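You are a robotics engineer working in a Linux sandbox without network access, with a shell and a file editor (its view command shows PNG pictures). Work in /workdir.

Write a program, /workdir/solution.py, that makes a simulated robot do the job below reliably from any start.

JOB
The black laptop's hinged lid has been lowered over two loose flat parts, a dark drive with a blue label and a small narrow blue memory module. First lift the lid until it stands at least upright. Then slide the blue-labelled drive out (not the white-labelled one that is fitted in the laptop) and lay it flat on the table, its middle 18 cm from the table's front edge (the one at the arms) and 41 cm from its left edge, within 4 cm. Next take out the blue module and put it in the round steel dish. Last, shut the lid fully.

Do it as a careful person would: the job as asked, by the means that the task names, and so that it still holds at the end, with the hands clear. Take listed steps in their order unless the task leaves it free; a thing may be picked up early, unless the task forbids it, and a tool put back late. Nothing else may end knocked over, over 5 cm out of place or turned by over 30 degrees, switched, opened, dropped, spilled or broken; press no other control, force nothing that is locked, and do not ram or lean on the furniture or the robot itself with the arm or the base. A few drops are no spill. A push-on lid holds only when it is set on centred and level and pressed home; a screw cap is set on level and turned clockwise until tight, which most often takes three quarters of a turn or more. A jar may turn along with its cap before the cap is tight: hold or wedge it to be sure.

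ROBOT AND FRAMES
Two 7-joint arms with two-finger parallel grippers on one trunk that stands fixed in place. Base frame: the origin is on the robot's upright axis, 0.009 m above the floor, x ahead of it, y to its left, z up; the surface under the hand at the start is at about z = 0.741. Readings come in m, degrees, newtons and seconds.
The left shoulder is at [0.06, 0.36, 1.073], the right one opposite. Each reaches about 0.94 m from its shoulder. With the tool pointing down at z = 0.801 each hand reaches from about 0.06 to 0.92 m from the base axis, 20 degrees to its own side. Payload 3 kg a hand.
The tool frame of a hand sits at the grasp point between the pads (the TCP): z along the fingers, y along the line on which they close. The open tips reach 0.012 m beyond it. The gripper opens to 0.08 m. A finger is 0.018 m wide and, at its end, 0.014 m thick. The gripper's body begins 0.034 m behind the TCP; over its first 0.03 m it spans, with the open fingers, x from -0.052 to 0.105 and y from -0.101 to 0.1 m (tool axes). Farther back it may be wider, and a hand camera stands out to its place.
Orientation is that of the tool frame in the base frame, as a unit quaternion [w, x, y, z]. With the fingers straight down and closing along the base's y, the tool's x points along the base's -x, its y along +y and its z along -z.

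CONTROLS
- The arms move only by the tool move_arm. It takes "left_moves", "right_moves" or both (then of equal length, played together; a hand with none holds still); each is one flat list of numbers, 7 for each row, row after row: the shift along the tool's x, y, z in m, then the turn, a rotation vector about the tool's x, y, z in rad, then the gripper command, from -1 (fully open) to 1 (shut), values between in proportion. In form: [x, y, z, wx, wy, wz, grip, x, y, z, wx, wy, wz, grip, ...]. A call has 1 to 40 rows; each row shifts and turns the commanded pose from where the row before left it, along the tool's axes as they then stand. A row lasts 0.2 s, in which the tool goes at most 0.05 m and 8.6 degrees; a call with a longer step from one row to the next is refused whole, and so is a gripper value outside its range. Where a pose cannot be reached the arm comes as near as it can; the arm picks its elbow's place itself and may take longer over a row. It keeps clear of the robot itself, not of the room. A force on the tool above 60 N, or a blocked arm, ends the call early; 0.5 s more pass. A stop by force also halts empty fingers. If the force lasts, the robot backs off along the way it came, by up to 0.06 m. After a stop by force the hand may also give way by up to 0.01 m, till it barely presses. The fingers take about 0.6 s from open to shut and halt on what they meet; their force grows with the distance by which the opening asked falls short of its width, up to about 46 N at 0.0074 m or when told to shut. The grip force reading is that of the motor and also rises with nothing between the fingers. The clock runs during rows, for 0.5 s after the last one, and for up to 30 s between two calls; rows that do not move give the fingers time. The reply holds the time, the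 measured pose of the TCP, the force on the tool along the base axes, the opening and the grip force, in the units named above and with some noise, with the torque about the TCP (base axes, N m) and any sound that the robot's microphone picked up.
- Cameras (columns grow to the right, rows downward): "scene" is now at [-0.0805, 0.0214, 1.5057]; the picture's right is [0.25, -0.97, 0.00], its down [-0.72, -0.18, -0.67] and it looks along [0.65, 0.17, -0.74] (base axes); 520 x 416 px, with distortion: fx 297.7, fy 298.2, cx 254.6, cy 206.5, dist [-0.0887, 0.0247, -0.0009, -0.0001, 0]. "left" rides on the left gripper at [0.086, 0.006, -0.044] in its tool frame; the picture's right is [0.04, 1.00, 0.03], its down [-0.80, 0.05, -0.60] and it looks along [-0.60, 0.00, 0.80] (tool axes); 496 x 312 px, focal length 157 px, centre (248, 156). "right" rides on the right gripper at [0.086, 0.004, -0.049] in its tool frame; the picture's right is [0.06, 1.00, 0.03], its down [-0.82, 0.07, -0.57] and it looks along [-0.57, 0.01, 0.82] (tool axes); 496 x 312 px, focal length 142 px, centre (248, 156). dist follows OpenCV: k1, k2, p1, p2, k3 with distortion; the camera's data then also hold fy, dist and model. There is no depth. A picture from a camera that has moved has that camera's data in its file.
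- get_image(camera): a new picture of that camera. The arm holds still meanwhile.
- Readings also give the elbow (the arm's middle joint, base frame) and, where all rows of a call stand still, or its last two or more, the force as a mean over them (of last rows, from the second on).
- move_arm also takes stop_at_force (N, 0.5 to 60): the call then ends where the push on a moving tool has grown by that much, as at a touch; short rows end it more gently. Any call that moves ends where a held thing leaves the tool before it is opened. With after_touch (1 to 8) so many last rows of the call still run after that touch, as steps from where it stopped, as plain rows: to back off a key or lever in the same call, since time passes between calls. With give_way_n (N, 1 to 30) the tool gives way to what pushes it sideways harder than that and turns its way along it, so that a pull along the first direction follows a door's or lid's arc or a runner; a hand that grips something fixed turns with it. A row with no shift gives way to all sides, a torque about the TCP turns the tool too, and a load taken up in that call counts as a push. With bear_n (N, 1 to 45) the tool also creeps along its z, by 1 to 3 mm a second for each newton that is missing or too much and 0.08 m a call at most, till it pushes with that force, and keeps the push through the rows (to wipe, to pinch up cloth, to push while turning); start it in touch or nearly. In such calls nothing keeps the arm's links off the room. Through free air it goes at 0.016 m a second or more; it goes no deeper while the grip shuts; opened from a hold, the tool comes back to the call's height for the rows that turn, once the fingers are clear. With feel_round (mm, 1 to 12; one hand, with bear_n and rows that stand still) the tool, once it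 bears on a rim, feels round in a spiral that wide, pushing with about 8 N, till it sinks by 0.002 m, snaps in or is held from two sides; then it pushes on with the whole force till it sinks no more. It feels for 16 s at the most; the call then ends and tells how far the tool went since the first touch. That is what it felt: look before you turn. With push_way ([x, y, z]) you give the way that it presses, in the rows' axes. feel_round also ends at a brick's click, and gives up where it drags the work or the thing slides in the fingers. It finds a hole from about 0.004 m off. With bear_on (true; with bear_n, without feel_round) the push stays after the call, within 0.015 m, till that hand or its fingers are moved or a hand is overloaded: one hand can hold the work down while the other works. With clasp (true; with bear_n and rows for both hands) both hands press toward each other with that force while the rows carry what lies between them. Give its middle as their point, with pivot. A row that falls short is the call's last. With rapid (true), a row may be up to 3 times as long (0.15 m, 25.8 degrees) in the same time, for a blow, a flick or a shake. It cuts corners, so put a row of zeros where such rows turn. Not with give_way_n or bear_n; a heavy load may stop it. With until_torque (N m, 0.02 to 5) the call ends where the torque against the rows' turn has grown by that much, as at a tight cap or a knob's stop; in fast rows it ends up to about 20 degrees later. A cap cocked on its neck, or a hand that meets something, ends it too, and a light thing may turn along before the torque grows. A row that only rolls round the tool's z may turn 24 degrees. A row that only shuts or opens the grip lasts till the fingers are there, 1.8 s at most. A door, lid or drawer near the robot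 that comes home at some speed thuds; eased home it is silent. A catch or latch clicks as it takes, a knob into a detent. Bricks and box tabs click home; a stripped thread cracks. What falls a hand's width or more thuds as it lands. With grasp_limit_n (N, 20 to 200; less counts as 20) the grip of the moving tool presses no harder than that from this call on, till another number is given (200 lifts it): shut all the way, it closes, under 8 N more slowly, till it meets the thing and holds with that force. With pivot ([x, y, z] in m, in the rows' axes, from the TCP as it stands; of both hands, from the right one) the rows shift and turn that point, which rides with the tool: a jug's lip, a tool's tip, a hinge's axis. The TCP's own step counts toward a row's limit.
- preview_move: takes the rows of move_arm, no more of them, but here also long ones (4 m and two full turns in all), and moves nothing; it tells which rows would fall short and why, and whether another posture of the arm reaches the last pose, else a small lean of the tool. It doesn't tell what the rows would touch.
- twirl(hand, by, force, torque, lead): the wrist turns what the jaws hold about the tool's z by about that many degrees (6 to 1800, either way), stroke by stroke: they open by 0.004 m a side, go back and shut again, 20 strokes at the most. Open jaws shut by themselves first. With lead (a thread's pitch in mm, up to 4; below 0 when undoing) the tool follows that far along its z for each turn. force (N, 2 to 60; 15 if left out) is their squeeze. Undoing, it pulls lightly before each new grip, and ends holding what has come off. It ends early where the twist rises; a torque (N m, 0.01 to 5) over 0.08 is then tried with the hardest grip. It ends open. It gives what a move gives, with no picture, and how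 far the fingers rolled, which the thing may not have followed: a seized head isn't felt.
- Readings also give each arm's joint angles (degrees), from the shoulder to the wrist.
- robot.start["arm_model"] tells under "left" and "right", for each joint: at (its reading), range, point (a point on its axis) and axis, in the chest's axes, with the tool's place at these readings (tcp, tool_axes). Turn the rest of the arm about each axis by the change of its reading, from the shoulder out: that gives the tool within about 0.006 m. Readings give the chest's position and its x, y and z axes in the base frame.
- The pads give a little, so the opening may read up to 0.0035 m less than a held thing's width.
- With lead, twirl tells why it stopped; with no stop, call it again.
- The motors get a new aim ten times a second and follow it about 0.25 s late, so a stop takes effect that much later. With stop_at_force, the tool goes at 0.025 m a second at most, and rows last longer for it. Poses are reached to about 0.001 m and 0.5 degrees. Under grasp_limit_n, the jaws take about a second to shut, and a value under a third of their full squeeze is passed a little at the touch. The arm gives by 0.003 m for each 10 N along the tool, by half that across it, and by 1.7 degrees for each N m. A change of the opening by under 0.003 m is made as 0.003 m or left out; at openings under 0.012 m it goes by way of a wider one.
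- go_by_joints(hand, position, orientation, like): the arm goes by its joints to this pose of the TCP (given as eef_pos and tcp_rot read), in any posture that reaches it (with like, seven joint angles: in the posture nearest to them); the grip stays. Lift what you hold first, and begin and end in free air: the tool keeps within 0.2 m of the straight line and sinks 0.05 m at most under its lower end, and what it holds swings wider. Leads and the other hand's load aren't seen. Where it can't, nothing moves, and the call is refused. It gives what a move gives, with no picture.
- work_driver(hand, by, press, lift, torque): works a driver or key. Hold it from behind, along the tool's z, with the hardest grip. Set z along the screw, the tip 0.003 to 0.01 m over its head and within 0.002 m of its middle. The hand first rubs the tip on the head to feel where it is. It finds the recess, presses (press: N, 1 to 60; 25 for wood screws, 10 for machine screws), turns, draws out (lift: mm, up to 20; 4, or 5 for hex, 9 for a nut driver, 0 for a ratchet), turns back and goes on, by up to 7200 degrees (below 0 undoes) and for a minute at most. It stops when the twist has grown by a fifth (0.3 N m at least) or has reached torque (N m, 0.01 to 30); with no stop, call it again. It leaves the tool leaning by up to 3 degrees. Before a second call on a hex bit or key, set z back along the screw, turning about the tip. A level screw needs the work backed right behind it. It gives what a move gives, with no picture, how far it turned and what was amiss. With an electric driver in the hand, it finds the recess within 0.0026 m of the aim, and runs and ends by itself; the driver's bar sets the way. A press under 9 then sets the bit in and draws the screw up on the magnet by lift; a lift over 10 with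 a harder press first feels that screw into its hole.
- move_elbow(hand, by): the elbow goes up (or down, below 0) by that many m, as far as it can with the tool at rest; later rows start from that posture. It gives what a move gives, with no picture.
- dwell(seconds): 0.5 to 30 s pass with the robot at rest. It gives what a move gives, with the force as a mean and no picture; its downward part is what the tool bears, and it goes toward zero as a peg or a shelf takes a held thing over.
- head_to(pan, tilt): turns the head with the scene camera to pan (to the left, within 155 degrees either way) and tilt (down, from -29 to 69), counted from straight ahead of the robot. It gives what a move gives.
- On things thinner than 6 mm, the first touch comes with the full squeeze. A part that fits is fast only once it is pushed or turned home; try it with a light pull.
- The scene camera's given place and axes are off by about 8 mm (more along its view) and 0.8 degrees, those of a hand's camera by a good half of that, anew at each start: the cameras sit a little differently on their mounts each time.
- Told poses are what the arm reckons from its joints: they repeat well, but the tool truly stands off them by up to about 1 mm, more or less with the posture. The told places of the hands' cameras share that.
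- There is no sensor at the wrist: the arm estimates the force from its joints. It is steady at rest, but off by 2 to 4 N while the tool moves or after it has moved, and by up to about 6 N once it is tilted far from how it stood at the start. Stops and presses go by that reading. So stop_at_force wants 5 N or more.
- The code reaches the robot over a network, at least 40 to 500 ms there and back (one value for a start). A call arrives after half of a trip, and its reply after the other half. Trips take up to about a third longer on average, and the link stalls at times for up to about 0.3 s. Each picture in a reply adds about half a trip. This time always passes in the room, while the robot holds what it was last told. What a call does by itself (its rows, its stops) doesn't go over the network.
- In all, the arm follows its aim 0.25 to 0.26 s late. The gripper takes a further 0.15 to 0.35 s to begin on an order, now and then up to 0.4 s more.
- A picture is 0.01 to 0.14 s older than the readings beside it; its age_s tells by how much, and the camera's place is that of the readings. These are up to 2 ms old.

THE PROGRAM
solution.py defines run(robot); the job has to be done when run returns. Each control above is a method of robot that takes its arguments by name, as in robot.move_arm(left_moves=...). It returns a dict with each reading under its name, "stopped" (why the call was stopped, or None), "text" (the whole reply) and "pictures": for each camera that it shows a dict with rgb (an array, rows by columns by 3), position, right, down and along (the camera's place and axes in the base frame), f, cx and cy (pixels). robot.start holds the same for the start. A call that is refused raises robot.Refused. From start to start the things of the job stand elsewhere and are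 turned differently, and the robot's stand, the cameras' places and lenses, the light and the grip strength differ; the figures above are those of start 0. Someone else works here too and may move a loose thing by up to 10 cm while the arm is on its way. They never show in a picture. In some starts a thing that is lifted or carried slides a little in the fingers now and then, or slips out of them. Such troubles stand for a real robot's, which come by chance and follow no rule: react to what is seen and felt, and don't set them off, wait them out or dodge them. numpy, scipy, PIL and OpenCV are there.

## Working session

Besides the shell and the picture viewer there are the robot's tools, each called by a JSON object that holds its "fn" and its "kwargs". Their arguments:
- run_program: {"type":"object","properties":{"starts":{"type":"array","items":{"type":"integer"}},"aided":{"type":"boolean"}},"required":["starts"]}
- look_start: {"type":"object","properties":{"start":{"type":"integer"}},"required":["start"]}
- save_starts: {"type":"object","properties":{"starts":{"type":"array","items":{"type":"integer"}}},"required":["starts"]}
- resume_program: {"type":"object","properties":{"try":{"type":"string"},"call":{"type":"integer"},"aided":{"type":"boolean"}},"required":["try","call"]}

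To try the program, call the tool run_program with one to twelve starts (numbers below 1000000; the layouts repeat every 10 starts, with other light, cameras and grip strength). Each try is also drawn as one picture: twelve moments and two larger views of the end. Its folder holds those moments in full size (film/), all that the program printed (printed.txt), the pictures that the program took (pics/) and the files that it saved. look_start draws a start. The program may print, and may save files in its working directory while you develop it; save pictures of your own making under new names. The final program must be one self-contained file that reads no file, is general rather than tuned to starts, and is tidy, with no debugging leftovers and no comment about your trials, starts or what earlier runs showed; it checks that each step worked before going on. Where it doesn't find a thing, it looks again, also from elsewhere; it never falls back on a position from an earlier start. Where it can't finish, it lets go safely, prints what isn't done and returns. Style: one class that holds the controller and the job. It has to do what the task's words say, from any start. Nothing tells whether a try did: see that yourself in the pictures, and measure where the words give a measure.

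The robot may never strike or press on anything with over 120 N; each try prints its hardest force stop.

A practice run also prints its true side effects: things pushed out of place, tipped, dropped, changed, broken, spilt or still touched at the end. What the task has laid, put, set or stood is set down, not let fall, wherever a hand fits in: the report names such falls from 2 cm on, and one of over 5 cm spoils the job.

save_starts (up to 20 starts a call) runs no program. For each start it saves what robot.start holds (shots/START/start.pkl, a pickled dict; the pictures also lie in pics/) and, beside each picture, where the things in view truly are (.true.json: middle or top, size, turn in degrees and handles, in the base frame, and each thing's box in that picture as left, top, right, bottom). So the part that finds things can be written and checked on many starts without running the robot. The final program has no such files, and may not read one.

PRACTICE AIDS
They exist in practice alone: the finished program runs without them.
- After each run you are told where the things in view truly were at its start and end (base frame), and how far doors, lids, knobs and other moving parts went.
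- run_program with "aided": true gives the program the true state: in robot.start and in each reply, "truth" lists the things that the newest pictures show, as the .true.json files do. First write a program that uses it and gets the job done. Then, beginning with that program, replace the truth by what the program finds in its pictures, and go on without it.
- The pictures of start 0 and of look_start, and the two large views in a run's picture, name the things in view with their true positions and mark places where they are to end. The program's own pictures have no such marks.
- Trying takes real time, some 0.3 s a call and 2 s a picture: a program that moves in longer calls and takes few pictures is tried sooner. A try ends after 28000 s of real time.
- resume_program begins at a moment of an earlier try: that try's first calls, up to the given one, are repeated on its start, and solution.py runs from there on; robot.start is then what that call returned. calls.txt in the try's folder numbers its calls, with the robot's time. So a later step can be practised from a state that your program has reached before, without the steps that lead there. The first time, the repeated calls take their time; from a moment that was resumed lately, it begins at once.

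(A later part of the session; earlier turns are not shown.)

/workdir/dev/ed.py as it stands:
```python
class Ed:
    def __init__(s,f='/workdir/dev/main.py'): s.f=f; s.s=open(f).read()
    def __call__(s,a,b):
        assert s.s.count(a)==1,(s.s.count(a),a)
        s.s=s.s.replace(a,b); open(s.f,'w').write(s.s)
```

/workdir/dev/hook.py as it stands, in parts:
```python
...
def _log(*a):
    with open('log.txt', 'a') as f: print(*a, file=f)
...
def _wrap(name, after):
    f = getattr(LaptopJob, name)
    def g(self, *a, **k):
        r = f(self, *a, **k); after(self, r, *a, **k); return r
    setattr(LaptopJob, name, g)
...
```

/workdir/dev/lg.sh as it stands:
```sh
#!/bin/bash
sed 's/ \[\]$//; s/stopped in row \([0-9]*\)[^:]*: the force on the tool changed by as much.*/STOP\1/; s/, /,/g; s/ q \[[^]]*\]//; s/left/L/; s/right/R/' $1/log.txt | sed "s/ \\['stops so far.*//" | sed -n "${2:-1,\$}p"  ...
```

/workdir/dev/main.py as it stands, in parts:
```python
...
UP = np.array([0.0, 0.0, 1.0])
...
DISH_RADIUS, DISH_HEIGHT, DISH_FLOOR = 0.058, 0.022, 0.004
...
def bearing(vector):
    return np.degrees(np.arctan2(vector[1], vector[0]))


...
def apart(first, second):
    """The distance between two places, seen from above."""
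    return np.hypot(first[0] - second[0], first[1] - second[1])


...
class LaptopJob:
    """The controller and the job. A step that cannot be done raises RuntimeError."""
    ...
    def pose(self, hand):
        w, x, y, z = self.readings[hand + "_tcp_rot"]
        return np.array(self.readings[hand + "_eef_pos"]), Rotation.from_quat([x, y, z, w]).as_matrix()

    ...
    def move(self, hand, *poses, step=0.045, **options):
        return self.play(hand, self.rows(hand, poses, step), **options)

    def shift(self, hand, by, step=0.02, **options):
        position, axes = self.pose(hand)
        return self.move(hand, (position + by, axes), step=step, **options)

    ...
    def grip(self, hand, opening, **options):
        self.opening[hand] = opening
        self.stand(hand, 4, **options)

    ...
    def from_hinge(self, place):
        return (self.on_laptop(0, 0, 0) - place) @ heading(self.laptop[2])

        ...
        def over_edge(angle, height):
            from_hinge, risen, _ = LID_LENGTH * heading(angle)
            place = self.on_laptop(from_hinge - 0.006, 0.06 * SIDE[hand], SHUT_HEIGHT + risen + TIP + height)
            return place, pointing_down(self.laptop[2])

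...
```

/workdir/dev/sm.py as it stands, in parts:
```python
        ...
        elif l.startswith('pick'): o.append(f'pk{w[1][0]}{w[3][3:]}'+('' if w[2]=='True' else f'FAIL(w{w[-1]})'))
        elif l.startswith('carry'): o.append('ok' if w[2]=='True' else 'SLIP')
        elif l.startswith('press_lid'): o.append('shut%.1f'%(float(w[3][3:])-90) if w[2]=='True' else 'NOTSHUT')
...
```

{"fn": "run_program", "kwargs": {"starts": [33,59,44,45,46,47,48,51], "aided": true}}

```text
start 33: the program ran to its end; ended at 257 s after 150 calls; force stops 0; side effects: none; picture: runs/020_start33/film.png
truly, at the start (base frame, m): laptop screen lid middle [0.778, 0.003, 0.794], turned to 15.0 degrees (shut 0.0, open 130.0); solid state drive middle [0.714, -0.069, 0.762], turned 38.0 degrees; table front strip top [0.4, -0.374, 0.748], turned -93.0 degrees; steel screw dish middle [0.456, 0.103, 0.759], turned -63.0 degrees; tweezer leaf middle [0.626, -0.222, 0.753], turned to -0.0 degrees (shut 0.0, open 3.0); steel tweezers middle [0.626, -0.217, 0.749], turned 88.0 degrees; yellow-capped precision screwdriver middle [0.72, -0.291, 0.753], turned 27.0 degrees; long black and orange screwdriver middle [0.813, -0.192, 0.756], turned -1.0 degrees; thick black screwdriver middle [0.807, -0.209, 0.758], turned 3.0 degrees; right laptop speaker middle [0.674, -0.029, 0.755], turned -106.0 degrees; slim pink screwdriver middle [0.767, -0.24, 0.752], turned -178.0 degrees
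truly, at the end (base frame, m): laptop screen lid middle [0.758, 0.007, 0.769], turned to -0.0 degrees (shut 0.0, open 130.0); solid state drive middle [0.471, -0.078, 0.751], turned 104.0 degrees; table front strip top [0.4, -0.374, 0.748], turned -93.0 degrees; blue memory module middle [0.452, 0.102, 0.753], turned -177.0 degrees; steel screw dish middle [0.457, 0.103, 0.759], turned -62.0 degrees; old laptop keyboard middle [0.609, -0.575, 0.751], turned -147.0 degrees; tweezer leaf middle [0.626, -0.222, 0.753], turned to -0.0 degrees (shut 0.0, open 3.0); steel tweezers middle [0.626, -0.217, 0.749], turned 88.0 degrees; laptop top case middle [0.613, -0.581, 0.752], turned -147.0 degrees; silver foil tape middle [0.609, -0.614, 0.754], turned to -0.0 degrees (shut 0.0, open 150.0); clear purple screwdriver middle [0.68, 0.202, 0.753], turned 19.0 degrees; yellow-capped precision screwdriver middle [0.72, -0.291, 0.753], turned 27.0 degrees
truly, parts that move: laptop screen lid turns from 0 (shut) to 130 (open) degrees: 15 at the start, -0 to 97.8 on the way, -0 at the end; tweezer leaf turns from 0 (shut) to 3 (open) degrees: -0 at the start, -0 to -0 on the way, -0 at the end; silver foil tape turns from 0 (shut) to 150 (open) degrees: -0 at the start, -0 to -0 on the way, -0 at the end
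Done: the drive lies on the table, the module is in the dish and the lid is shut.

start 59: the program ran to its end; ended at 281 s after 141 calls; force stops 0; side effects: none; picture: runs/020_start59/film.png
truly, at the start (base frame, m): laptop screen lid middle [0.799, -0.05, 0.788], turned to 15.0 degrees (shut 0.0, open 130.0); solid state drive middle [0.774, -0.126, 0.757], turned -129.0 degrees; table front strip top [0.403, -0.416, 0.743], turned -97.0 degrees; steel screw dish middle [0.502, 0.139, 0.754], turned 114.0 degrees; clear purple screwdriver middle [0.67, 0.14, 0.748], turned 37.0 degrees
truly, at the end (base frame, m): laptop screen lid middle [0.784, -0.048, 0.763], turned to -0.0 degrees (shut 0.0, open 130.0); solid state drive middle [0.492, -0.126, 0.746], turned -96.0 degrees; table front strip top [0.403, -0.416, 0.743], turned -97.0 degrees; blue memory module middle [0.502, 0.14, 0.748], turned 135.0 degrees; steel screw dish middle [0.502, 0.139, 0.754], turned 114.0 degrees; tweezer leaf middle [0.665, -0.311, 0.748], turned to -0.0 degrees (shut 0.0, open 3.0); keyboard ribbon end middle [0.667, -0.552, 0.764], turned to -0.0 degrees (shut 0.0, open 80.0); keyboard ribbon fold middle [0.656, -0.563, 0.759], turned to -1.6 degrees (shut 0.0, open 80.0); old laptop keyboard middle [0.599, -0.621, 0.746], turned -53.0 degrees; laptop top case middle [0.604, -0.616, 0.747], turned -53.0 degrees; silver foil tape middle [0.637, -0.618, 0.749], turned to -0.0 degrees (shut 0.0, open 150.0)
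truly, parts that move: laptop screen lid turns from 0 (shut) to 130 (open) degrees: 15 at the start, -0 to 99.8 on the way, -0 at the end; tweezer leaf turns from 0 (shut) to 3 (open) degrees: -0 at the start, -0 to -0 on the way, -0 at the end; keyboard ribbon fold turns from 0 (shut) to 80 (open) degrees: -1.6 at the start, -1.6 to -1.6 on the way, -1.6 at the end; silver foil tape turns from 0 (shut) to 150 (open) degrees: -0 at the start, -0 to -0 on the way, -0 at the end; keyboard ribbon end turns from 0 (shut) to 80 (open) degrees: -0 at the start, -0 to -0 on the way, -0 at the end
Done: the drive lies on the table, the module is in the dish and the lid is shut.

start 44: the program ran to its end; ended at 267 s after 141 calls; force stops 0; side effects: none; picture: runs/020_start44/film.png
truly, at the start (base frame, m): laptop screen lid middle [0.739, -0.012, 0.794], turned to 15.0 degrees (shut 0.0, open 130.0); solid state drive middle [0.715, -0.097, 0.762], turned 65.0 degrees; table front strip top [0.396, -0.412, 0.748], turned -91.0 degrees; steel screw dish middle [0.459, 0.146, 0.76], turned -21.0 degrees; clear purple screwdriver middle [0.656, 0.215, 0.754], turned 12.0 degrees; tweezer leaf middle [0.646, -0.28, 0.753], turned to -0.0 degrees (shut 0.0, open 3.0); steel tweezers middle [0.649, -0.276, 0.749], turned 46.0 degrees; yellow-capped precision screwdriver middle [0.699, -0.328, 0.754], turned 37.0 degrees; left laptop speaker middle [0.646, 0.032, 0.755], turned -80.0 degrees
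truly, at the end (base frame, m): laptop screen lid middle [0.734, -0.012, 0.769], turned to -0.0 degrees (shut 0.0, open 130.0); solid state drive middle [0.455, -0.114, 0.752], turned 89.0 degrees; table front strip top [0.396, -0.412, 0.748], turned -91.0 degrees; blue memory module middle [0.459, 0.147, 0.754], turned 140.0 degrees; steel screw dish middle [0.459, 0.146, 0.76], turned -21.0 degrees; tweezer leaf middle [0.646, -0.28, 0.753], turned to -0.0 degrees (shut 0.0, open 3.0); steel tweezers middle [0.649, -0.276, 0.749], turned 46.0 degrees; old laptop keyboard middle [0.615, -0.597, 0.752], turned -81.0 degrees; yellow-capped precision screwdriver middle [0.699, -0.328, 0.754], turned 37.0 degrees; clear purple screwdriver middle [0.656, 0.215, 0.754], turned 12.0 degrees; laptop top case middle [0.622, -0.595, 0.753], turned -81.0 degrees; keyboard ribbon fold middle [0.693, -0.573, 0.765], turned to -1.6 degrees (shut 0.0, open 80.0); silver foil tape middle [0.65, -0.613, 0.755], turned to -0.0 degrees (shut 0.0, open 150.0)
truly, parts that move: laptop screen lid turns from 0 (shut) to 130 (open) degrees: 15 at the start, 0 to 102 on the way, -0 at the end; tweezer leaf turns from 0 (shut) to 3 (open) degrees: -0 at the start, -0 to -0 on the way, -0 at the end; keyboard ribbon fold turns from 0 (shut) to 80 (open) degrees: -1.6 at the start, -1.6 to -1.6 on the way, -1.6 at the end; silver foil tape turns from 0 (shut) to 150 (open) degrees: -0 at the start, -0 to -0 on the way, -0 at the end; keyboard ribbon end turns from 0 (shut) to 80 (open) degrees: -0 at the start, -0 to -0 on the way, -0 at the end
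Done: the drive lies on the table, the module is in the dish and the lid is shut.

start 45: the program ran to its end; ended at 272 s after 150 calls; force stops 0; side effects: none; picture: runs/020_start45/film.png
truly, at the start (base frame, m): laptop screen lid middle [0.757, 0.078, 0.797], turned to 15.0 degrees (shut 0.0, open 130.0); solid state drive middle [0.746, -0.006, 0.766], turned -105.0 degrees; table front strip top [0.396, -0.324, 0.752], turned -90.0 degrees; steel screw dish middle [0.435, 0.113, 0.763], turned 167.0 degrees; tweezer leaf middle [0.646, -0.176, 0.757], turned to -0.0 degrees (shut 0.0, open 3.0); steel tweezers middle [0.649, -0.172, 0.752], turned 47.0 degrees; right laptop speaker middle [0.695, -0.012, 0.758], turned -68.0 degrees; yellow-capped precision screwdriver middle [0.724, -0.23, 0.757], turned 35.0 degrees; long black and orange screwdriver middle [0.799, -0.124, 0.76], turned 2.0 degrees; thick black screwdriver middle [0.795, -0.141, 0.761], turned 6.0 degrees; left laptop speaker middle [0.656, 0.102, 0.758], turned -68.0 degrees; hard drive middle [0.765, -0.011, 0.758], turned -68.0 degrees; slim pink screwdriver middle [0.756, -0.173, 0.755], turned -176.0 degrees; memory module middle [0.7, 0.098, 0.759], turned -68.0 degrees; clear purple screwdriver middle [0.661, 0.292, 0.757], turned -19.0 degrees; green socket board middle [0.738, 0.216, 0.761], turned -68.0 degrees
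truly, at the end (base frame, m): laptop screen lid middle [0.746, 0.074, 0.772], turned to -0.0 degrees (shut 0.0, open 130.0); solid state drive middle [0.453, -0.021, 0.755], turned -97.0 degrees; table front strip top [0.396, -0.324, 0.752], turned -90.0 degrees; blue memory module middle [0.432, 0.114, 0.757], turned -8.0 degrees; steel screw dish middle [0.435, 0.113, 0.763], turned 167.0 degrees; old laptop keyboard middle [0.604, -0.522, 0.755], turned -81.0 degrees; clear purple screwdriver middle [0.661, 0.292, 0.757], turned -19.0 degrees; laptop top case middle [0.611, -0.52, 0.756], turned -81.0 degrees; silver foil tape middle [0.639, -0.538, 0.758], turned to -0.0 degrees (shut 0.0, open 150.0); keyboard ribbon fold middle [0.682, -0.497, 0.768], turned to -1.6 degrees (shut 0.0, open 80.0); keyboard ribbon end middle [0.696, -0.493, 0.773], turned to -0.0 degrees (shut 0.0, open 80.0)
truly, parts that move: laptop screen lid turns from 0 (shut) to 130 (open) degrees: 15 at the start, -0 to 100.5 on the way, -0 at the end; tweezer leaf turns from 0 (shut) to 3 (open) degrees: -0 at the start, -0 to -0 on the way, -0 at the end; silver foil tape turns from 0 (shut) to 150 (open) degrees: -0 at the start, -0 to -0 on the way, -0 at the end; keyboard ribbon fold turns from 0 (shut) to 80 (open) degrees: -1.6 at the start, -1.6 to -1.6 on the way, -1.6 at the end; keyboard ribbon end turns from 0 (shut) to 80 (open) degrees: -0 at the start, -0 to -0 on the way, -0 at the end
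Done: the drive lies on the table, the module is in the dish and the lid is shut.

start 46: the program ran to its end; ended at 300 s after 168 calls; force stops 0; side effects: none; picture: runs/020_start46/film.png
truly, at the start (base frame, m): laptop screen lid middle [0.778, 0.025, 0.801], turned to 15.0 degrees (shut 0.0, open 130.0); solid state drive middle [0.772, -0.072, 0.769], turned 144.0 degrees; table front strip top [0.444, -0.391, 0.756], turned -87.0 degrees; steel screw dish middle [0.402, 0.092, 0.767], turned 103.0 degrees; tweezer leaf middle [0.705, -0.238, 0.761], turned to -0.0 degrees (shut 0.0, open 3.0); steel tweezers middle [0.705, -0.233, 0.756], turned 91.0 degrees
truly, at the end (base frame, m): laptop screen lid middle [0.769, 0.027, 0.776], turned to -0.0 degrees (shut 0.0, open 130.0); solid state drive middle [0.482, -0.089, 0.759], turned 85.0 degrees; table front strip top [0.444, -0.391, 0.756], turned -87.0 degrees; blue memory module middle [0.401, 0.092, 0.761], turned -13.0 degrees; steel screw dish middle [0.402, 0.092, 0.767], turned 103.0 degrees; clear purple screwdriver middle [0.631, 0.199, 0.761], turned 34.0 degrees; old laptop keyboard middle [0.681, -0.566, 0.759], turned -122.0 degrees
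truly, parts that move: laptop screen lid turns from 0 (shut) to 130 (open) degrees: 15 at the start, -0 to 100.7 on the way, -0 at the end; tweezer leaf turns from 0 (shut) to 3 (open) degrees: -0 at the start, -0 to -0 on the way, -0 at the end
Done: the drive lies on the table, the module is in the dish and the lid is shut.

start 47: the program ran to its end; ended at 296 s after 155 calls; force stops 0; side effects: blue memory module was let fall 3 cm into its place; picture: runs/020_start47/film.png
truly, at the start (base frame, m): laptop screen lid middle [0.785, 0.051, 0.795], turned to 15.0 degrees (shut 0.0, open 130.0); solid state drive middle [0.761, -0.022, 0.762], turned -167.0 degrees; table front strip top [0.434, -0.339, 0.749], turned -90.0 degrees; steel screw dish middle [0.486, 0.148, 0.76], turned 171.0 degrees; tweezer leaf middle [0.643, -0.182, 0.754], turned to -0.0 degrees (shut 0.0, open 3.0); steel tweezers middle [0.647, -0.178, 0.75], turned 44.0 degrees; clear purple screwdriver middle [0.675, 0.286, 0.754], turned 12.0 degrees; yellow-capped precision screwdriver middle [0.804, -0.219, 0.754], turned 1.0 degrees; long black and orange screwdriver middle [0.838, -0.139, 0.757], turned 2.0 degrees; thick black screwdriver middle [0.833, -0.156, 0.759], turned 6.0 degrees; slim pink screwdriver middle [0.794, -0.188, 0.753], turned -176.0 degrees; keyboard ribbon end middle [0.729, -0.47, 0.771], turned to -0.0 degrees (shut 0.0, open 80.0); right laptop speaker middle [0.693, -0.008, 0.756], turned -91.0 degrees; keyboard ribbon fold middle [0.716, -0.478, 0.765], turned to -1.6 degrees (shut 0.0, open 80.0); hard drive middle [0.758, -0.034, 0.755], turned -91.0 degrees; left laptop speaker middle [0.702, 0.112, 0.756], turned -91.0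 degrees
truly, at the end (base frame, m): laptop screen lid middle [0.777, 0.055, 0.77], turned to -0.0 degrees (shut 0.0, open 130.0); solid state drive middle [0.494, -0.04, 0.752], turned 97.0 degrees; table front strip top [0.434, -0.339, 0.749], turned -90.0 degrees; blue memory module middle [0.485, 0.147, 0.754], turned -8.0 degrees; steel screw dish middle [0.486, 0.148, 0.76], turned 171.0 degrees; old laptop keyboard middle [0.647, -0.522, 0.752], turned -66.0 degrees; clear purple screwdriver middle [0.675, 0.286, 0.754], turned 12.0 degrees; laptop top case middle [0.653, -0.518, 0.753], turned -66.0 degrees; keyboard ribbon fold middle [0.716, -0.478, 0.765], turned to -1.6 degrees (shut 0.0, open 80.0); keyboard ribbon end middle [0.729, -0.47, 0.771], turned to -0.0 degrees (shut 0.0, open 80.0)
truly, parts that move: laptop screen lid turns from 0 (shut) to 130 (open) degrees: 15 at the start, -0 to 101.4 on the way, -0 at the end; tweezer leaf turns from 0 (shut) to 3 (open) degrees: -0 at the start, -0 to -0 on the way, -0 at the end; keyboard ribbon end turns from 0 (shut) to 80 (open) degrees: -0 at the start, -0 to -0 on the way, -0 at the end; keyboard ribbon fold turns from 0 (shut) to 80 (open) degrees: -1.6 at the start, -1.6 to -1.6 on the way, -1.6 at the end; silver foil tape turns from 0 (shut) to 150 (open) degrees: -0 at the start, -0 to -0 on the way, -0 at the end; keyboard ribbon root turns from 0 (shut) to 80 (open) degrees: -1.8 at the start, -1.8 to -1.8 on the way, -1.8 at the end
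Done: the drive lies on the table, the module is in the dish and the lid is shut.

start 48: the program ran to its end; ended at 249 s after 134 calls; force stops 0; side effects: none; picture: runs/020_start48/film.png
truly, at the start (base frame, m): laptop screen lid middle [0.772, 0.025, 0.792], turned to 15.0 degrees (shut 0.0, open 130.0); solid state drive middle [0.728, -0.052, 0.76], turned -77.0 degrees; table front strip top [0.444, -0.38, 0.746], turned -88.0 degrees; steel screw dish middle [0.466, 0.23, 0.758], turned 151.0 degrees; clear purple screwdriver middle [0.658, 0.225, 0.751], turned 6.0 degrees; tweezer leaf middle [0.676, -0.224, 0.751], turned to -0.0 degrees (shut 0.0, open 3.0); steel tweezers middle [0.68, -0.22, 0.747], turned 46.0 degrees; yellow-capped precision screwdriver middle [0.792, -0.25, 0.752], turned -4.0 degrees; right laptop speaker middle [0.682, -0.036, 0.753], turned -89.0 degrees
truly, at the end (base frame, m): laptop screen lid middle [0.768, 0.027, 0.767], turned to -0.0 degrees (shut 0.0, open 130.0); solid state drive middle [0.486, -0.079, 0.75], turned -80.0 degrees; table front strip top [0.444, -0.38, 0.746], turned -88.0 degrees; blue memory module middle [0.465, 0.231, 0.752], turned 140.0 degrees; steel screw dish middle [0.467, 0.23, 0.758], turned 151.0 degrees; old laptop keyboard middle [0.652, -0.553, 0.749], turned -115.0 degrees; clear purple screwdriver middle [0.658, 0.225, 0.751], turned 6.0 degrees; laptop top case middle [0.659, -0.555, 0.751], turned -115.0 degrees
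truly, parts that move: laptop screen lid turns from 0 (shut) to 130 (open) degrees: 15 at the start, -0 to 100.5 on the way, -0 at the end; tweezer leaf turns from 0 (shut) to 3 (open) degrees: -0 at the start, -0 to -0 on the way, -0 at the end; silver foil tape turns from 0 (shut) to 150 (open) degrees: -0 at the start, -0 to -0 on the way, -0 at the end
Done: the drive lies on the table, the module is in the dish and the lid is shut.

start 51: the program ran to its end; ended at 363 s after 182 calls; force stops 0; side effects: none; picture: runs/020_start51/film.png
truly, at the start (base frame, m): laptop screen lid middle [0.732, 0.069, 0.794], turned to 15.0 degrees (shut 0.0, open 130.0); solid state drive middle [0.727, -0.006, 0.763], turned -36.0 degrees; table front strip top [0.428, -0.358, 0.749], turned -85.0 degrees; steel screw dish middle [0.326, 0.219, 0.76], turned -105.0 degrees; tweezer leaf middle [0.664, -0.202, 0.754], turned to -0.0 degrees (shut 0.0, open 3.0); steel tweezers middle [0.667, -0.198, 0.749], turned 52.0 degrees; yellow-capped precision screwdriver middle [0.743, -0.227, 0.754], turned 12.0 degrees; long black and orange screwdriver middle [0.812, -0.121, 0.757], turned 7.0 degrees; thick black screwdriver middle [0.81, -0.139, 0.758], turned 11.0 degrees; slim pink screwdriver middle [0.774, -0.175, 0.752], turned -170.0 degrees; right laptop speaker middle [0.672, -0.022, 0.755], turned -67.0 degrees; clear purple screwdriver middle [0.606, 0.228, 0.754], turned 16.0 degrees
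truly, at the end (base frame, m): laptop screen lid middle [0.728, 0.067, 0.769], turned to -0.0 degrees (shut 0.0, open 130.0); solid state drive middle [0.457, -0.056, 0.752], turned -84.0 degrees; table front strip top [0.428, -0.358, 0.749], turned -85.0 degrees; blue memory module middle [0.326, 0.219, 0.754], turned -29.0 degrees; steel screw dish middle [0.326, 0.22, 0.76], turned -105.0 degrees; clear purple screwdriver middle [0.606, 0.228, 0.754], turned 16.0 degrees; old laptop keyboard middle [0.664, -0.522, 0.752], turned -62.0 degrees; laptop top case middle [0.669, -0.518, 0.753], turned -62.0 degrees; keyboard ribbon fold middle [0.729, -0.473, 0.765], turned to -1.6 degrees (shut 0.0, open 80.0); keyboard ribbon end middle [0.741, -0.464, 0.77], turned to -0.0 degrees (shut 0.0, open 80.0)
truly, parts that move: laptop screen lid turns from 0 (shut) to 130 (open) degrees: 15 at the start, -0 to 101.2 on the way, -0 at the end; tweezer leaf turns from 0 (shut) to 3 (open) degrees: -0 at the start, -0 to -0 on the way, -0 at the end; keyboard ribbon fold turns from 0 (shut) to 80 (open) degrees: -1.6 at the start, -1.6 to -1.6 on the way, -1.6 at the end; silver foil tape turns from 0 (shut) to 150 (open) degrees: -0 at the start, -0 to -0 on the way, -0 at the end; keyboard ribbon end turns from 0 (shut) to 80 (open) degrees: -0 at the start, -0 to -0 on the way, -0 at the end
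Done: the drive lies on the table, the module is in the dish and the lid is shut.
```

```bash
cd /workdir && python dev/sm.py runs/020_*;  for s in 33 59 44; do dev/lg.sh runs/020_start$s '1,$' 200 | sed 's/  */ /g' | grep -B13 '^press_lid' | cut -c1-150; done
```

```text
33: Ir15 pin13.5 sw8N sw4N Ir97 pkr10.9 ok pkl8.9 ok Ir97 pin5.8 sw5N Ir12 shut3.6 Ir0
44: Il14 CTrue(p5 [1.6, 3.7, 0.5, -1.1] 0.52) pin12.0 sw5N sw4N Il100 pkr10.8 ok pkl8.4 ok Il100 pin6.0 sw5N Il8 shut18.4 Il-1
45: Il15 pin11.9 sw4N sw3N Il100 pkr11.0 SLIP pkr10.9 ok pkl8.3 ok Il100 pin5.6 sw9N Il9 shut18.2 Il-0
46: Il14 pin13.6 sw2N sw4N Il100 pkr13.6 ok pkl8.1 SLIP pkl-0.2 SLIP pkl0.1 ok Il100 pin5.7 sw3N Il9 shut15.5 Il-1
47: Il15 CTrue(p6 [1.5, -3.6, -0.6, 0.1] 0.83) pin11.7 sw2N sw3N Il101 pkr11.3 SLIP pkr14.0 ok pkl7.5 SLIP Il101 pin5.8 sw6N Il11 shut11.8 Il0
48: Il14 CTrue(p5 [-0.7, -7.4, -0.1, -1.1] 0.49) pin15.4 sw7N sw5N Il99 pkr10.9 ok pkl7.6 ok Il99 pin5.5 sw1N Il6 shut18.3 Il-2
51: Il14 pin11.9 sw2N sw3N Il100 pkr11.2 SLIP pkr-0.1 ok pkl7.9 SLIP pkl-0.1 SLIP pkl-0.4 ok Il100 pin5.2 sw4N Il7 shut16.7 Il-2
59: Il15 pin11.8 sw7N sw3N Il99 pkr11.5 ok lean10 pkl9.2 SLIP Il99 pin5.6 sw7N Il12 shut8.7 Il-1
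 t221.4 r p[ 0.6313 -0.0288 0.8167] tip56.6 F[-8.7,-1.9,46.1] w0.0796 
 t223.8 r p[ 0.6366 -0.0331 0.8842] tip124.1 F[0.2,-2.3,1.1] w0.0801 
 t225.5 r p[ 0.6298 -0.238 1.0186] tip258.5 F[0.1,0.0,1.8] w0.0801 
inspect p19 R [ 0.848 -0.0246 -18.07 12.3002] err [-2. -0.6 0. -0.5] share 0.9
 t230.2 r p[ 0.6541 -0.0254 0.8488] tip88.7 F[0.7,-0.9,1.2] w0.0 
 t234.2 r p[ 0.6487 -0.0218 0.7999] tip39.8 F[-11.2,-10.7,38.4] w0.0 
 t234.9 r p[ 0.6487 -0.0217 0.797 ] tip36.9 F[-10.9,-8.2,38.2] w0.0 
 t235.7 r p[ 0.6484 -0.0214 0.7933] tip33.2 F[-11.3,-8.5,36.9] w0.0 
 t236.5 r p[ 0.6482 -0.0212 0.7902] tip30.1 F[-14.0,-9.6,37.2] w0.0 
 t237.2 r p[ 0.6481 -0.0213 0.7868] tip26.7 F[-13.3,-9.6,36.6] w0.0 
 t238.0 r p[ 0.6482 -0.021 0.7841] tip24.0 F[-13.7,-9.6,37.3] w0.0 
 t238.8 r p[ 0.6483 -0.0209 0.7838] tip23.7 F[-11.8,-9.3,42.0] w0.0 
 t240.3 r p[ 0.6496 -0.0228 0.8537] tip93.6 F[1.0,-0.8,2.2] w0.0 
press_lid R True tip93.6 [1.0,-0.8,2.2] 0.0
 t230.4 r p[ 0.6341 -0.1928 0.9345] tip179.4 F[0.6,1.3,-0.1] w0.0165 
 t235.5 l p[0.7361 0.0159 0.8987] tip143.6 F[4.4,1.7,13.3] w0.0801 
 t240.3 l p[ 0.6605 -0.0012 0.8087] tip53.6 F[-8.1,3.4,28.9] w0.0792 
 t242.8 l p[ 0.6618 -0.0003 0.8827] tip127.6 F[0.1,1.0,0.4] w0.0801 
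 t244.7 l p[0.6762 0.2045 1.0134] tip258.3 F[0.1,-0.4,-0.5] w0.0801 
inspect p18 L [ 0.8779 -0.0271 12.1271 11.9879] err [-1.1 -0.1 0. 0.3] share 0.95
 t249.9 l p[ 0.6859 -0.0067 0.8438] tip88.7 F[-1.0,1.1,1.3] w0.0 
 t254.2 l p[ 0.68 -0.0081 0.788 ] tip32.9 F[-9.4,6.2,23.9] w0.0 
 t255.2 l p[ 0.6799 -0.0082 0.7842] tip29.1 F[-9.7,6.6,23.5] w0.0 
 t256.1 l p[ 0.6799 -0.0083 0.782 ] tip26.9 F[-9.0,7.0,24.4] w0.0 
 t257.1 l p[ 0.6797 -0.0083 0.7788] tip23.7 F[-10.0,6.1,24.2] w0.0 
 t258.0 l p[ 0.6798 -0.0083 0.7785] tip23.4 F[-11.3,6.9,28.6] w0.0 
 t259.8 l p[ 0.6794 -0.0085 0.8538] tip98.7 F[-0.6,1.1,0.0] w0.0 
press_lid L True tip98.7 [-0.6,1.1,0.0] 0.0
 t219.1 r p[ 0.6688 -0.0282 0.7843] tip23.5 F[-1.2,1.7,-2.0] w0.0173 
 t220.3 r p[ 0.6191 -0.0373 0.7896] tip28.8 F[-0.2,1.1,-1.2] w0.0173 
 t221.4 r p[ 0.5609 -0.0486 0.8189] tip58.1 F[0.9,0.5,-2.1] w0.0173 
 t223.0 r p[ 0.5821 -0.1669 0.9388] tip178.0 F[-0.5,1.2,-2.5] w0.0173 
 t227.4 l p[0.6729 0.049 0.9078] tip147.0 F[0.9,-0.5,11.0] w0.08 
 t231.8 l p[0.6047 0.0317 0.8072] tip46.4 F[7.0,1.9,8.3] w0.08 
 t234.2 l p[0.6022 0.0296 0.8929] tip132.1 F[0.4,0.5,-1.5] w0.08 
 t236.1 l p[0.6065 0.2348 1.019 ] tip258.2 F[0.3,-2.7,1.2] w0.08 
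inspect p19 L [ 0.8304 0.0076 10.7007 8.0954] err [ 0.4 1.6 0.3 -0.2] share 0.92
 t241.8 l p[0.6345 0.0326 0.8354] tip74.6 F[-0.7,0.3,-1.0] w0.012 
 t245.2 l p[0.6331 0.0305 0.785 ] tip24.2 F[-5.3,1.6,7.3] w0.0 ['heard: thud']
 t246.2 l p[0.6331 0.0305 0.7849] tip24.1 F[-7.4,3.1,12.8] w0.0 
 t247.8 l p[0.6338 0.0307 0.8692] tip108.4 F[-0.9,-0.7,0.5] w0.0 
press_lid L True tip108.4 [-0.9,-0.7,0.5] 0.0
```

```bash
cd /workdir && for s in 46 47 51 59; do echo == $s; dev/lg.sh runs/020_start$s '1,$' 260 | sed 's/  */ /g' | grep -B4 -A3 '^carry . False' | grep -v '^lean\|grasp_limit' | cut -c1-190; done; grep -h -o "heard: [a-z, ]*" runs/020_*/log.txt | sort | uniq -c
```

```text
== 46
 t153.8 l p[0.7561 0.0936 0.7894] tip21.7 F[0.5,1.3,-0.9] w0.021 
 t156.4 l p[0.6168 0.0435 0.8012] tip33.5 F[0.3,0.1,-1.8] w0.021 
 t157.0 l p[0.6125 0.0437 0.8013] tip33.6 F[0.7,-0.5,-1.9] w0.0135 stopped in row 1 (L hand): the held thing left the tool; the commanded pose is now the measured one 
 t158.2 l p[0.6124 0.0439 0.8012] tip33.5 F[0.8,-0.6,-1.8] w0.0 
carry L False tip33.5 [0.8,-0.6,-1.8] 0.0
 t159.2 l p[0.6122 0.0439 0.8372] tip69.5 F[0.4,-0.9,-1.5] w0.0 
 t160.6 l p[0.6128 0.0445 0.8358] tip68.1 F[-0.1,1.0,0.0] w0.08 
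see p14 module (array([0.6159,0.043 ,0.7577]),20.0) [[0.618,0.044,0.757],20.0,0] dish [0.4015 0.0915]
--
pick L True tip-0.2 [-0.5,0.4,-0.8] 0.0213
 t175.9 l p[0.6162 0.0432 0.8011] tip33.4 F[0.4,1.8,-0.9] w0.0173 stopped in row 3 (L hand): the held thing left the tool; the commanded pose is now the measured one 
 t177.1 l p[0.6163 0.0434 0.8008] tip33.1 F[0.4,1.8,-0.9] w0.0 
carry L False tip33.1 [0.4,1.8,-0.9] 0.0
 t178.1 l p[0.6158 0.0428 0.8379] tip70.2 F[-0.2,0.9,-1.9] w0.0 
 t179.5 l p[0.6162 0.0436 0.8354] tip67.7 F[-0.2,1.0,0.1] w0.08 
see p16 module (array([0.6163,0.0442,0.7577]),18.4) [[0.618,0.045,0.757],19.0,0] dish [0.4015 0.0915]
== 47
pick R True tip11.3 [-1.5,0.0,-0.4] 0.0687
 t124.0 r p[ 0.7599 -0.0226 0.7841] tip22.5 F[-1.5,-0.4,-1.4] w0.0687 
 t125.8 r p[ 0.7161 -0.0219 0.7883] tip26.7 F[-1.1,-0.1,-0.1] w0.0508 stopped in row 5 (R hand): the held thing L the tool; the commanded pose is now the measured one 
 t127.1 r p[ 0.7164 -0.022 0.7884] tip26.8 F[-1.0,-0.2,0.2] w0.0096 
carry R False tip26.8 [-1.0,-0.2,0.2] 0.0096
 t128.4 r p[ 0.716 -0.0218 0.8314] tip69.8 F[-0.4,0.4,-1.2] w0.0 
 t131.4 r p[ 0.6884 -0.0214 0.8305] tip68.9 F[-1.0,-0.5,-0.2] w0.08 
see p10 drive (array([ 0.7318,-0.0207, 0.7666]),75.4) [[0.731,-0.023,0.763],166.0,1] dish [0.4857 0.1479]
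--
 t193.1 l p[0.6407 0.1261 0.7937] tip32.1 F[1.5,0.0,0.1] w0.0209 
 t196.1 l p[0.4857 0.1465 0.7947] tip33.1 F[1.2,-0.7,-1.0] w0.0171 
 t197.1 l p[0.4857 0.1465 0.7947] tip33.1 F[0.9,-0.7,-1.2] w0.0 stopped in row 1 (L hand): the held thing left the tool; the commanded pose is now the measured one 
 t198.4 l p[0.4857 0.1465 0.7947] tip33.1 F[1.0,-0.5,-1.2] w0.0 
carry L False tip33.1 [1.0,-0.5,-1.2] 0.0
 t199.6 l p[0.4857 0.1464 0.8315] tip69.9 F[0.2,0.6,-1.0] w0.0 
 t201.1 l p[0.4855 0.1461 0.8295] tip67.9 F[1.2,1.3,1.8] w0.0795 
see p18 module (array([0.4844,0.1469,0.7556]),172.7) [[0.485,0.147,0.754],-8.0,0] dish [0.4857 0.1479]
== 51
 t126.4 r p[ 0.7273 -0.0052 0.7844] tip23.1 F[1.3,1.0,-1.4] w0.0691 
 t128.8 r p[ 0.6259 -0.052 0.7939] tip32.6 F[-0.7,0.5,-1.7] w0.0691 
 t130.7 r p[ 0.5448 -0.054 0.7939] tip32.6 F[-0.7,1.0,-1.2] w0.064 stopped in row 6 (R hand): the held thing L the tool; the commanded pose is now the measured one 
 t132.1 r p[ 0.5446 -0.0539 0.7939] tip32.6 F[-0.9,0.6,-2.2] w0.0073 
carry R False tip32.6 [-0.9,0.6,-2.2] 0.0073
 t133.3 r p[ 0.5449 -0.0543 0.8314] tip70.1 F[-0.2,0.4,-0.1] w0.0 
 t135.0 r p[ 0.5442 -0.0537 0.8293] tip68.0 F[-0.9,-0.5,-0.2] w0.08 
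see p9 drive (array([ 0.5613,-0.046 , 0.7563]),13.2) [[0.561,-0.046,0.752],-76.0,0] dish [0.33 0.2168]
--
 t194.6 l p[0.7078 0.1337 0.7843] tip23.0 F[-1.6,0.0,0.4] w0.021 
 t197.6 l p[0.5695 0.0715 0.7944] tip33.1 F[-0.3,1.3,0.6] w0.021 
 t200.8 l p[0.4473 0.1462 0.7937] tip32.4 F[-0.1,-0.3,0.5] w0.0006 stopped in row 10 (L hand): the held thing left the tool; the commanded pose is now the measured one 
 t202.2 l p[0.4472 0.1462 0.794 ] tip32.7 F[-1.4,-1.1,0.9] w0.0006 
carry L False tip32.7 [-1.4,-1.1,0.9] 0.0006
 t203.4 l p[0.447 0.147 0.8307] tip69.4 F[-1.9,0.5,0.8] w0.0006 
 t205.4 l p[0.4466 0.1455 0.8295] tip68.2 F[-0.7,0.3,1.9] w0.0798 
see p16 module (array([0.4657,0.1387,0.7513]),4.9) [[0.468,0.139,0.75],5.0,0] dish [0.328 0.2168]
--
pick L True tip-0.1 [-2.1,1.3,-0.3] 0.0212
 t222.7 l p[0.4653 0.139 0.7935] tip32.2 F[0.3,0.6,0.6] w0.021 
 t224.3 l p[0.4334 0.1578 0.7938] tip32.5 F[-1.7,-0.4,0.9] w0.0025 stopped in row 3 (L hand): the held thing left the tool; the commanded pose is now the measured one 
 t225.7 l p[0.4331 0.1574 0.7938] tip32.5 F[-1.8,1.7,2.1] w0.0011 
carry L False tip32.5 [-1.8,1.7,2.1] 0.0011
 t226.9 l p[0.4328 0.1582 0.8313] tip70.0 F[-1.0,0.6,1.0] w0.0011 
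 t228.9 l p[0.4335 0.1577 0.8294] tip68.1 F[-2.1,-0.4,2.0] w0.08 
see p18 module (array([0.4565,0.1456,0.7513]),2.1) [[0.458,0.146,0.75],3.0,0] dish [0.328 0.2168]
== 59
 t174.8 l p[ 0.6439 -0.0058 0.7877] tip32.6 F[-0.3,1.2,-0.7] w0.0209 
 t178.5 l p[0.5 0.1405 0.7879] tip32.8 F[-0.9,0.4,0.1] w0.0176 
 t179.4 l p[0.4989 0.1408 0.7882] tip33.1 F[-0.1,0.3,0.0] w0.0 stopped in row 1 (L hand): the held thing left the tool; the commanded pose is now the measured one 
 t180.8 l p[0.4989 0.1408 0.7881] tip33.0 F[0.0,0.3,0.1] w0.0 
carry L False tip33.0 [0.0,0.3,0.1] 0.0
 t181.9 l p[0.4989 0.1406 0.8244] tip69.3 F[0.1,0.2,-0.6] w0.0 
 t184.4 l p[0.4987 0.1408 0.8235] tip68.4 F[-1.1,0.8,0.6] w0.0801 
see p15 module (array([0.4999,0.1388,0.7491]),135.0) [[0.502,0.14,0.748],135.0,0] dish [0.5003 0.139 ]
      2 heard: thud
```

```bash
cd /workdir && cat > /tmp/e.py <<'E'
import sys; sys.path.insert(0,'/workdir/dev')
from ed import Ed
e=Ed()
e('''        self.move(hand, over_edge(self.laptop[3], 0), over_edge(0, -0.002), step=0.004)
''','''        self.move(hand, over_edge(max(self.laptop[3], 2), 0), over_edge(2, 0), step=0.004)
        self.move(hand, over_edge(0, -0.002), step=CREEP)
''')
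e('self.shift(hand, -0.003 * UP)','self.shift(hand, -0.003 * UP, step=CREEP)')
e('step=0.0012, stop','step=CREEP, stop')
e('''GIVE = 0.0004 ''','''CREEP = 0.0012                                      # length of a row where a touch is expected
GIVE = 0.0004 ''')
E
python /tmp/e.py
cat > dev/x3.py <<'E'


# ---- forced drops (development only)
_DROPS = {}
_ct = LaptopJob.carry_to
def _carry_to(s, place, yaw, height=DISH_HEIGHT + 0.011):
    if not _DROPS:
        g = np.random.default_rng(int(abs(s.robot.start['pictures']['scene']['f']) * 1000))
        _DROPS['drive'] = [('lap', g.uniform(.17, .2)), ('lap', g.uniform(.205, .236))]
        _DROPS['module'] = [('lap', g.uniform(.135, .19)), ('lap', g.uniform(.195, .232)), ('dish', g.uniform(.06, .095)), ('dish', g.uniform(.025, .058))]
        _log('drops', _DROPS)
    h, part = s.held.hand, s.held.part; todo = _DROPS[part.name]; p = s.pose(h)[0]
    if todo and apart(p, place) > 0.012:
        kind, at = todo[0]
        for f in np.linspace(0, 1, 200):
            q = p + f * (place - p)
            if (s.from_hinge(q) > at) if kind == 'lap' else (apart(q, s.dish) < at):
                y0 = bearing(s.pose(h)[1][:, 1]) - 90; y0 = yaw + (y0 - yaw + 180) % 360 - 180
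                if not _ct(s, q, y0 + f * (yaw - y0), height): return False
                todo.pop(0); s.grip(h, part.opening); s.held = None; _log('drop', part.name, kind, round(at, 3)); return False
    return _ct(s, place, yaw, height)
LaptopJob.carry_to = _carry_to
E
cat >> dev/hook.py <<'E'
_wrap('drag', lambda s, r, *a: _log('drag'))
_wrap('clings', lambda s, r, *a: r and _log('clings'))
E
python - <<'E'
s=open('/workdir/dev/sm.py').read()
s=s.replace("        elif l.startswith('carry')","        elif l.startswith('drop '): o.append(f'DROP({w[2]}{w[3]})')\n        elif l.startswith(('drag','clings')): o.append(w[0].upper())\n        elif l.startswith('carry')")
open('/workdir/dev/sm.py','w').write(s)
E
cat dev/main.py dev/hook.py dev/x3.py > solution.py; python -c "import solution"; cp dev/main.py dev/main_v3.py
```

```text
(no output)
```

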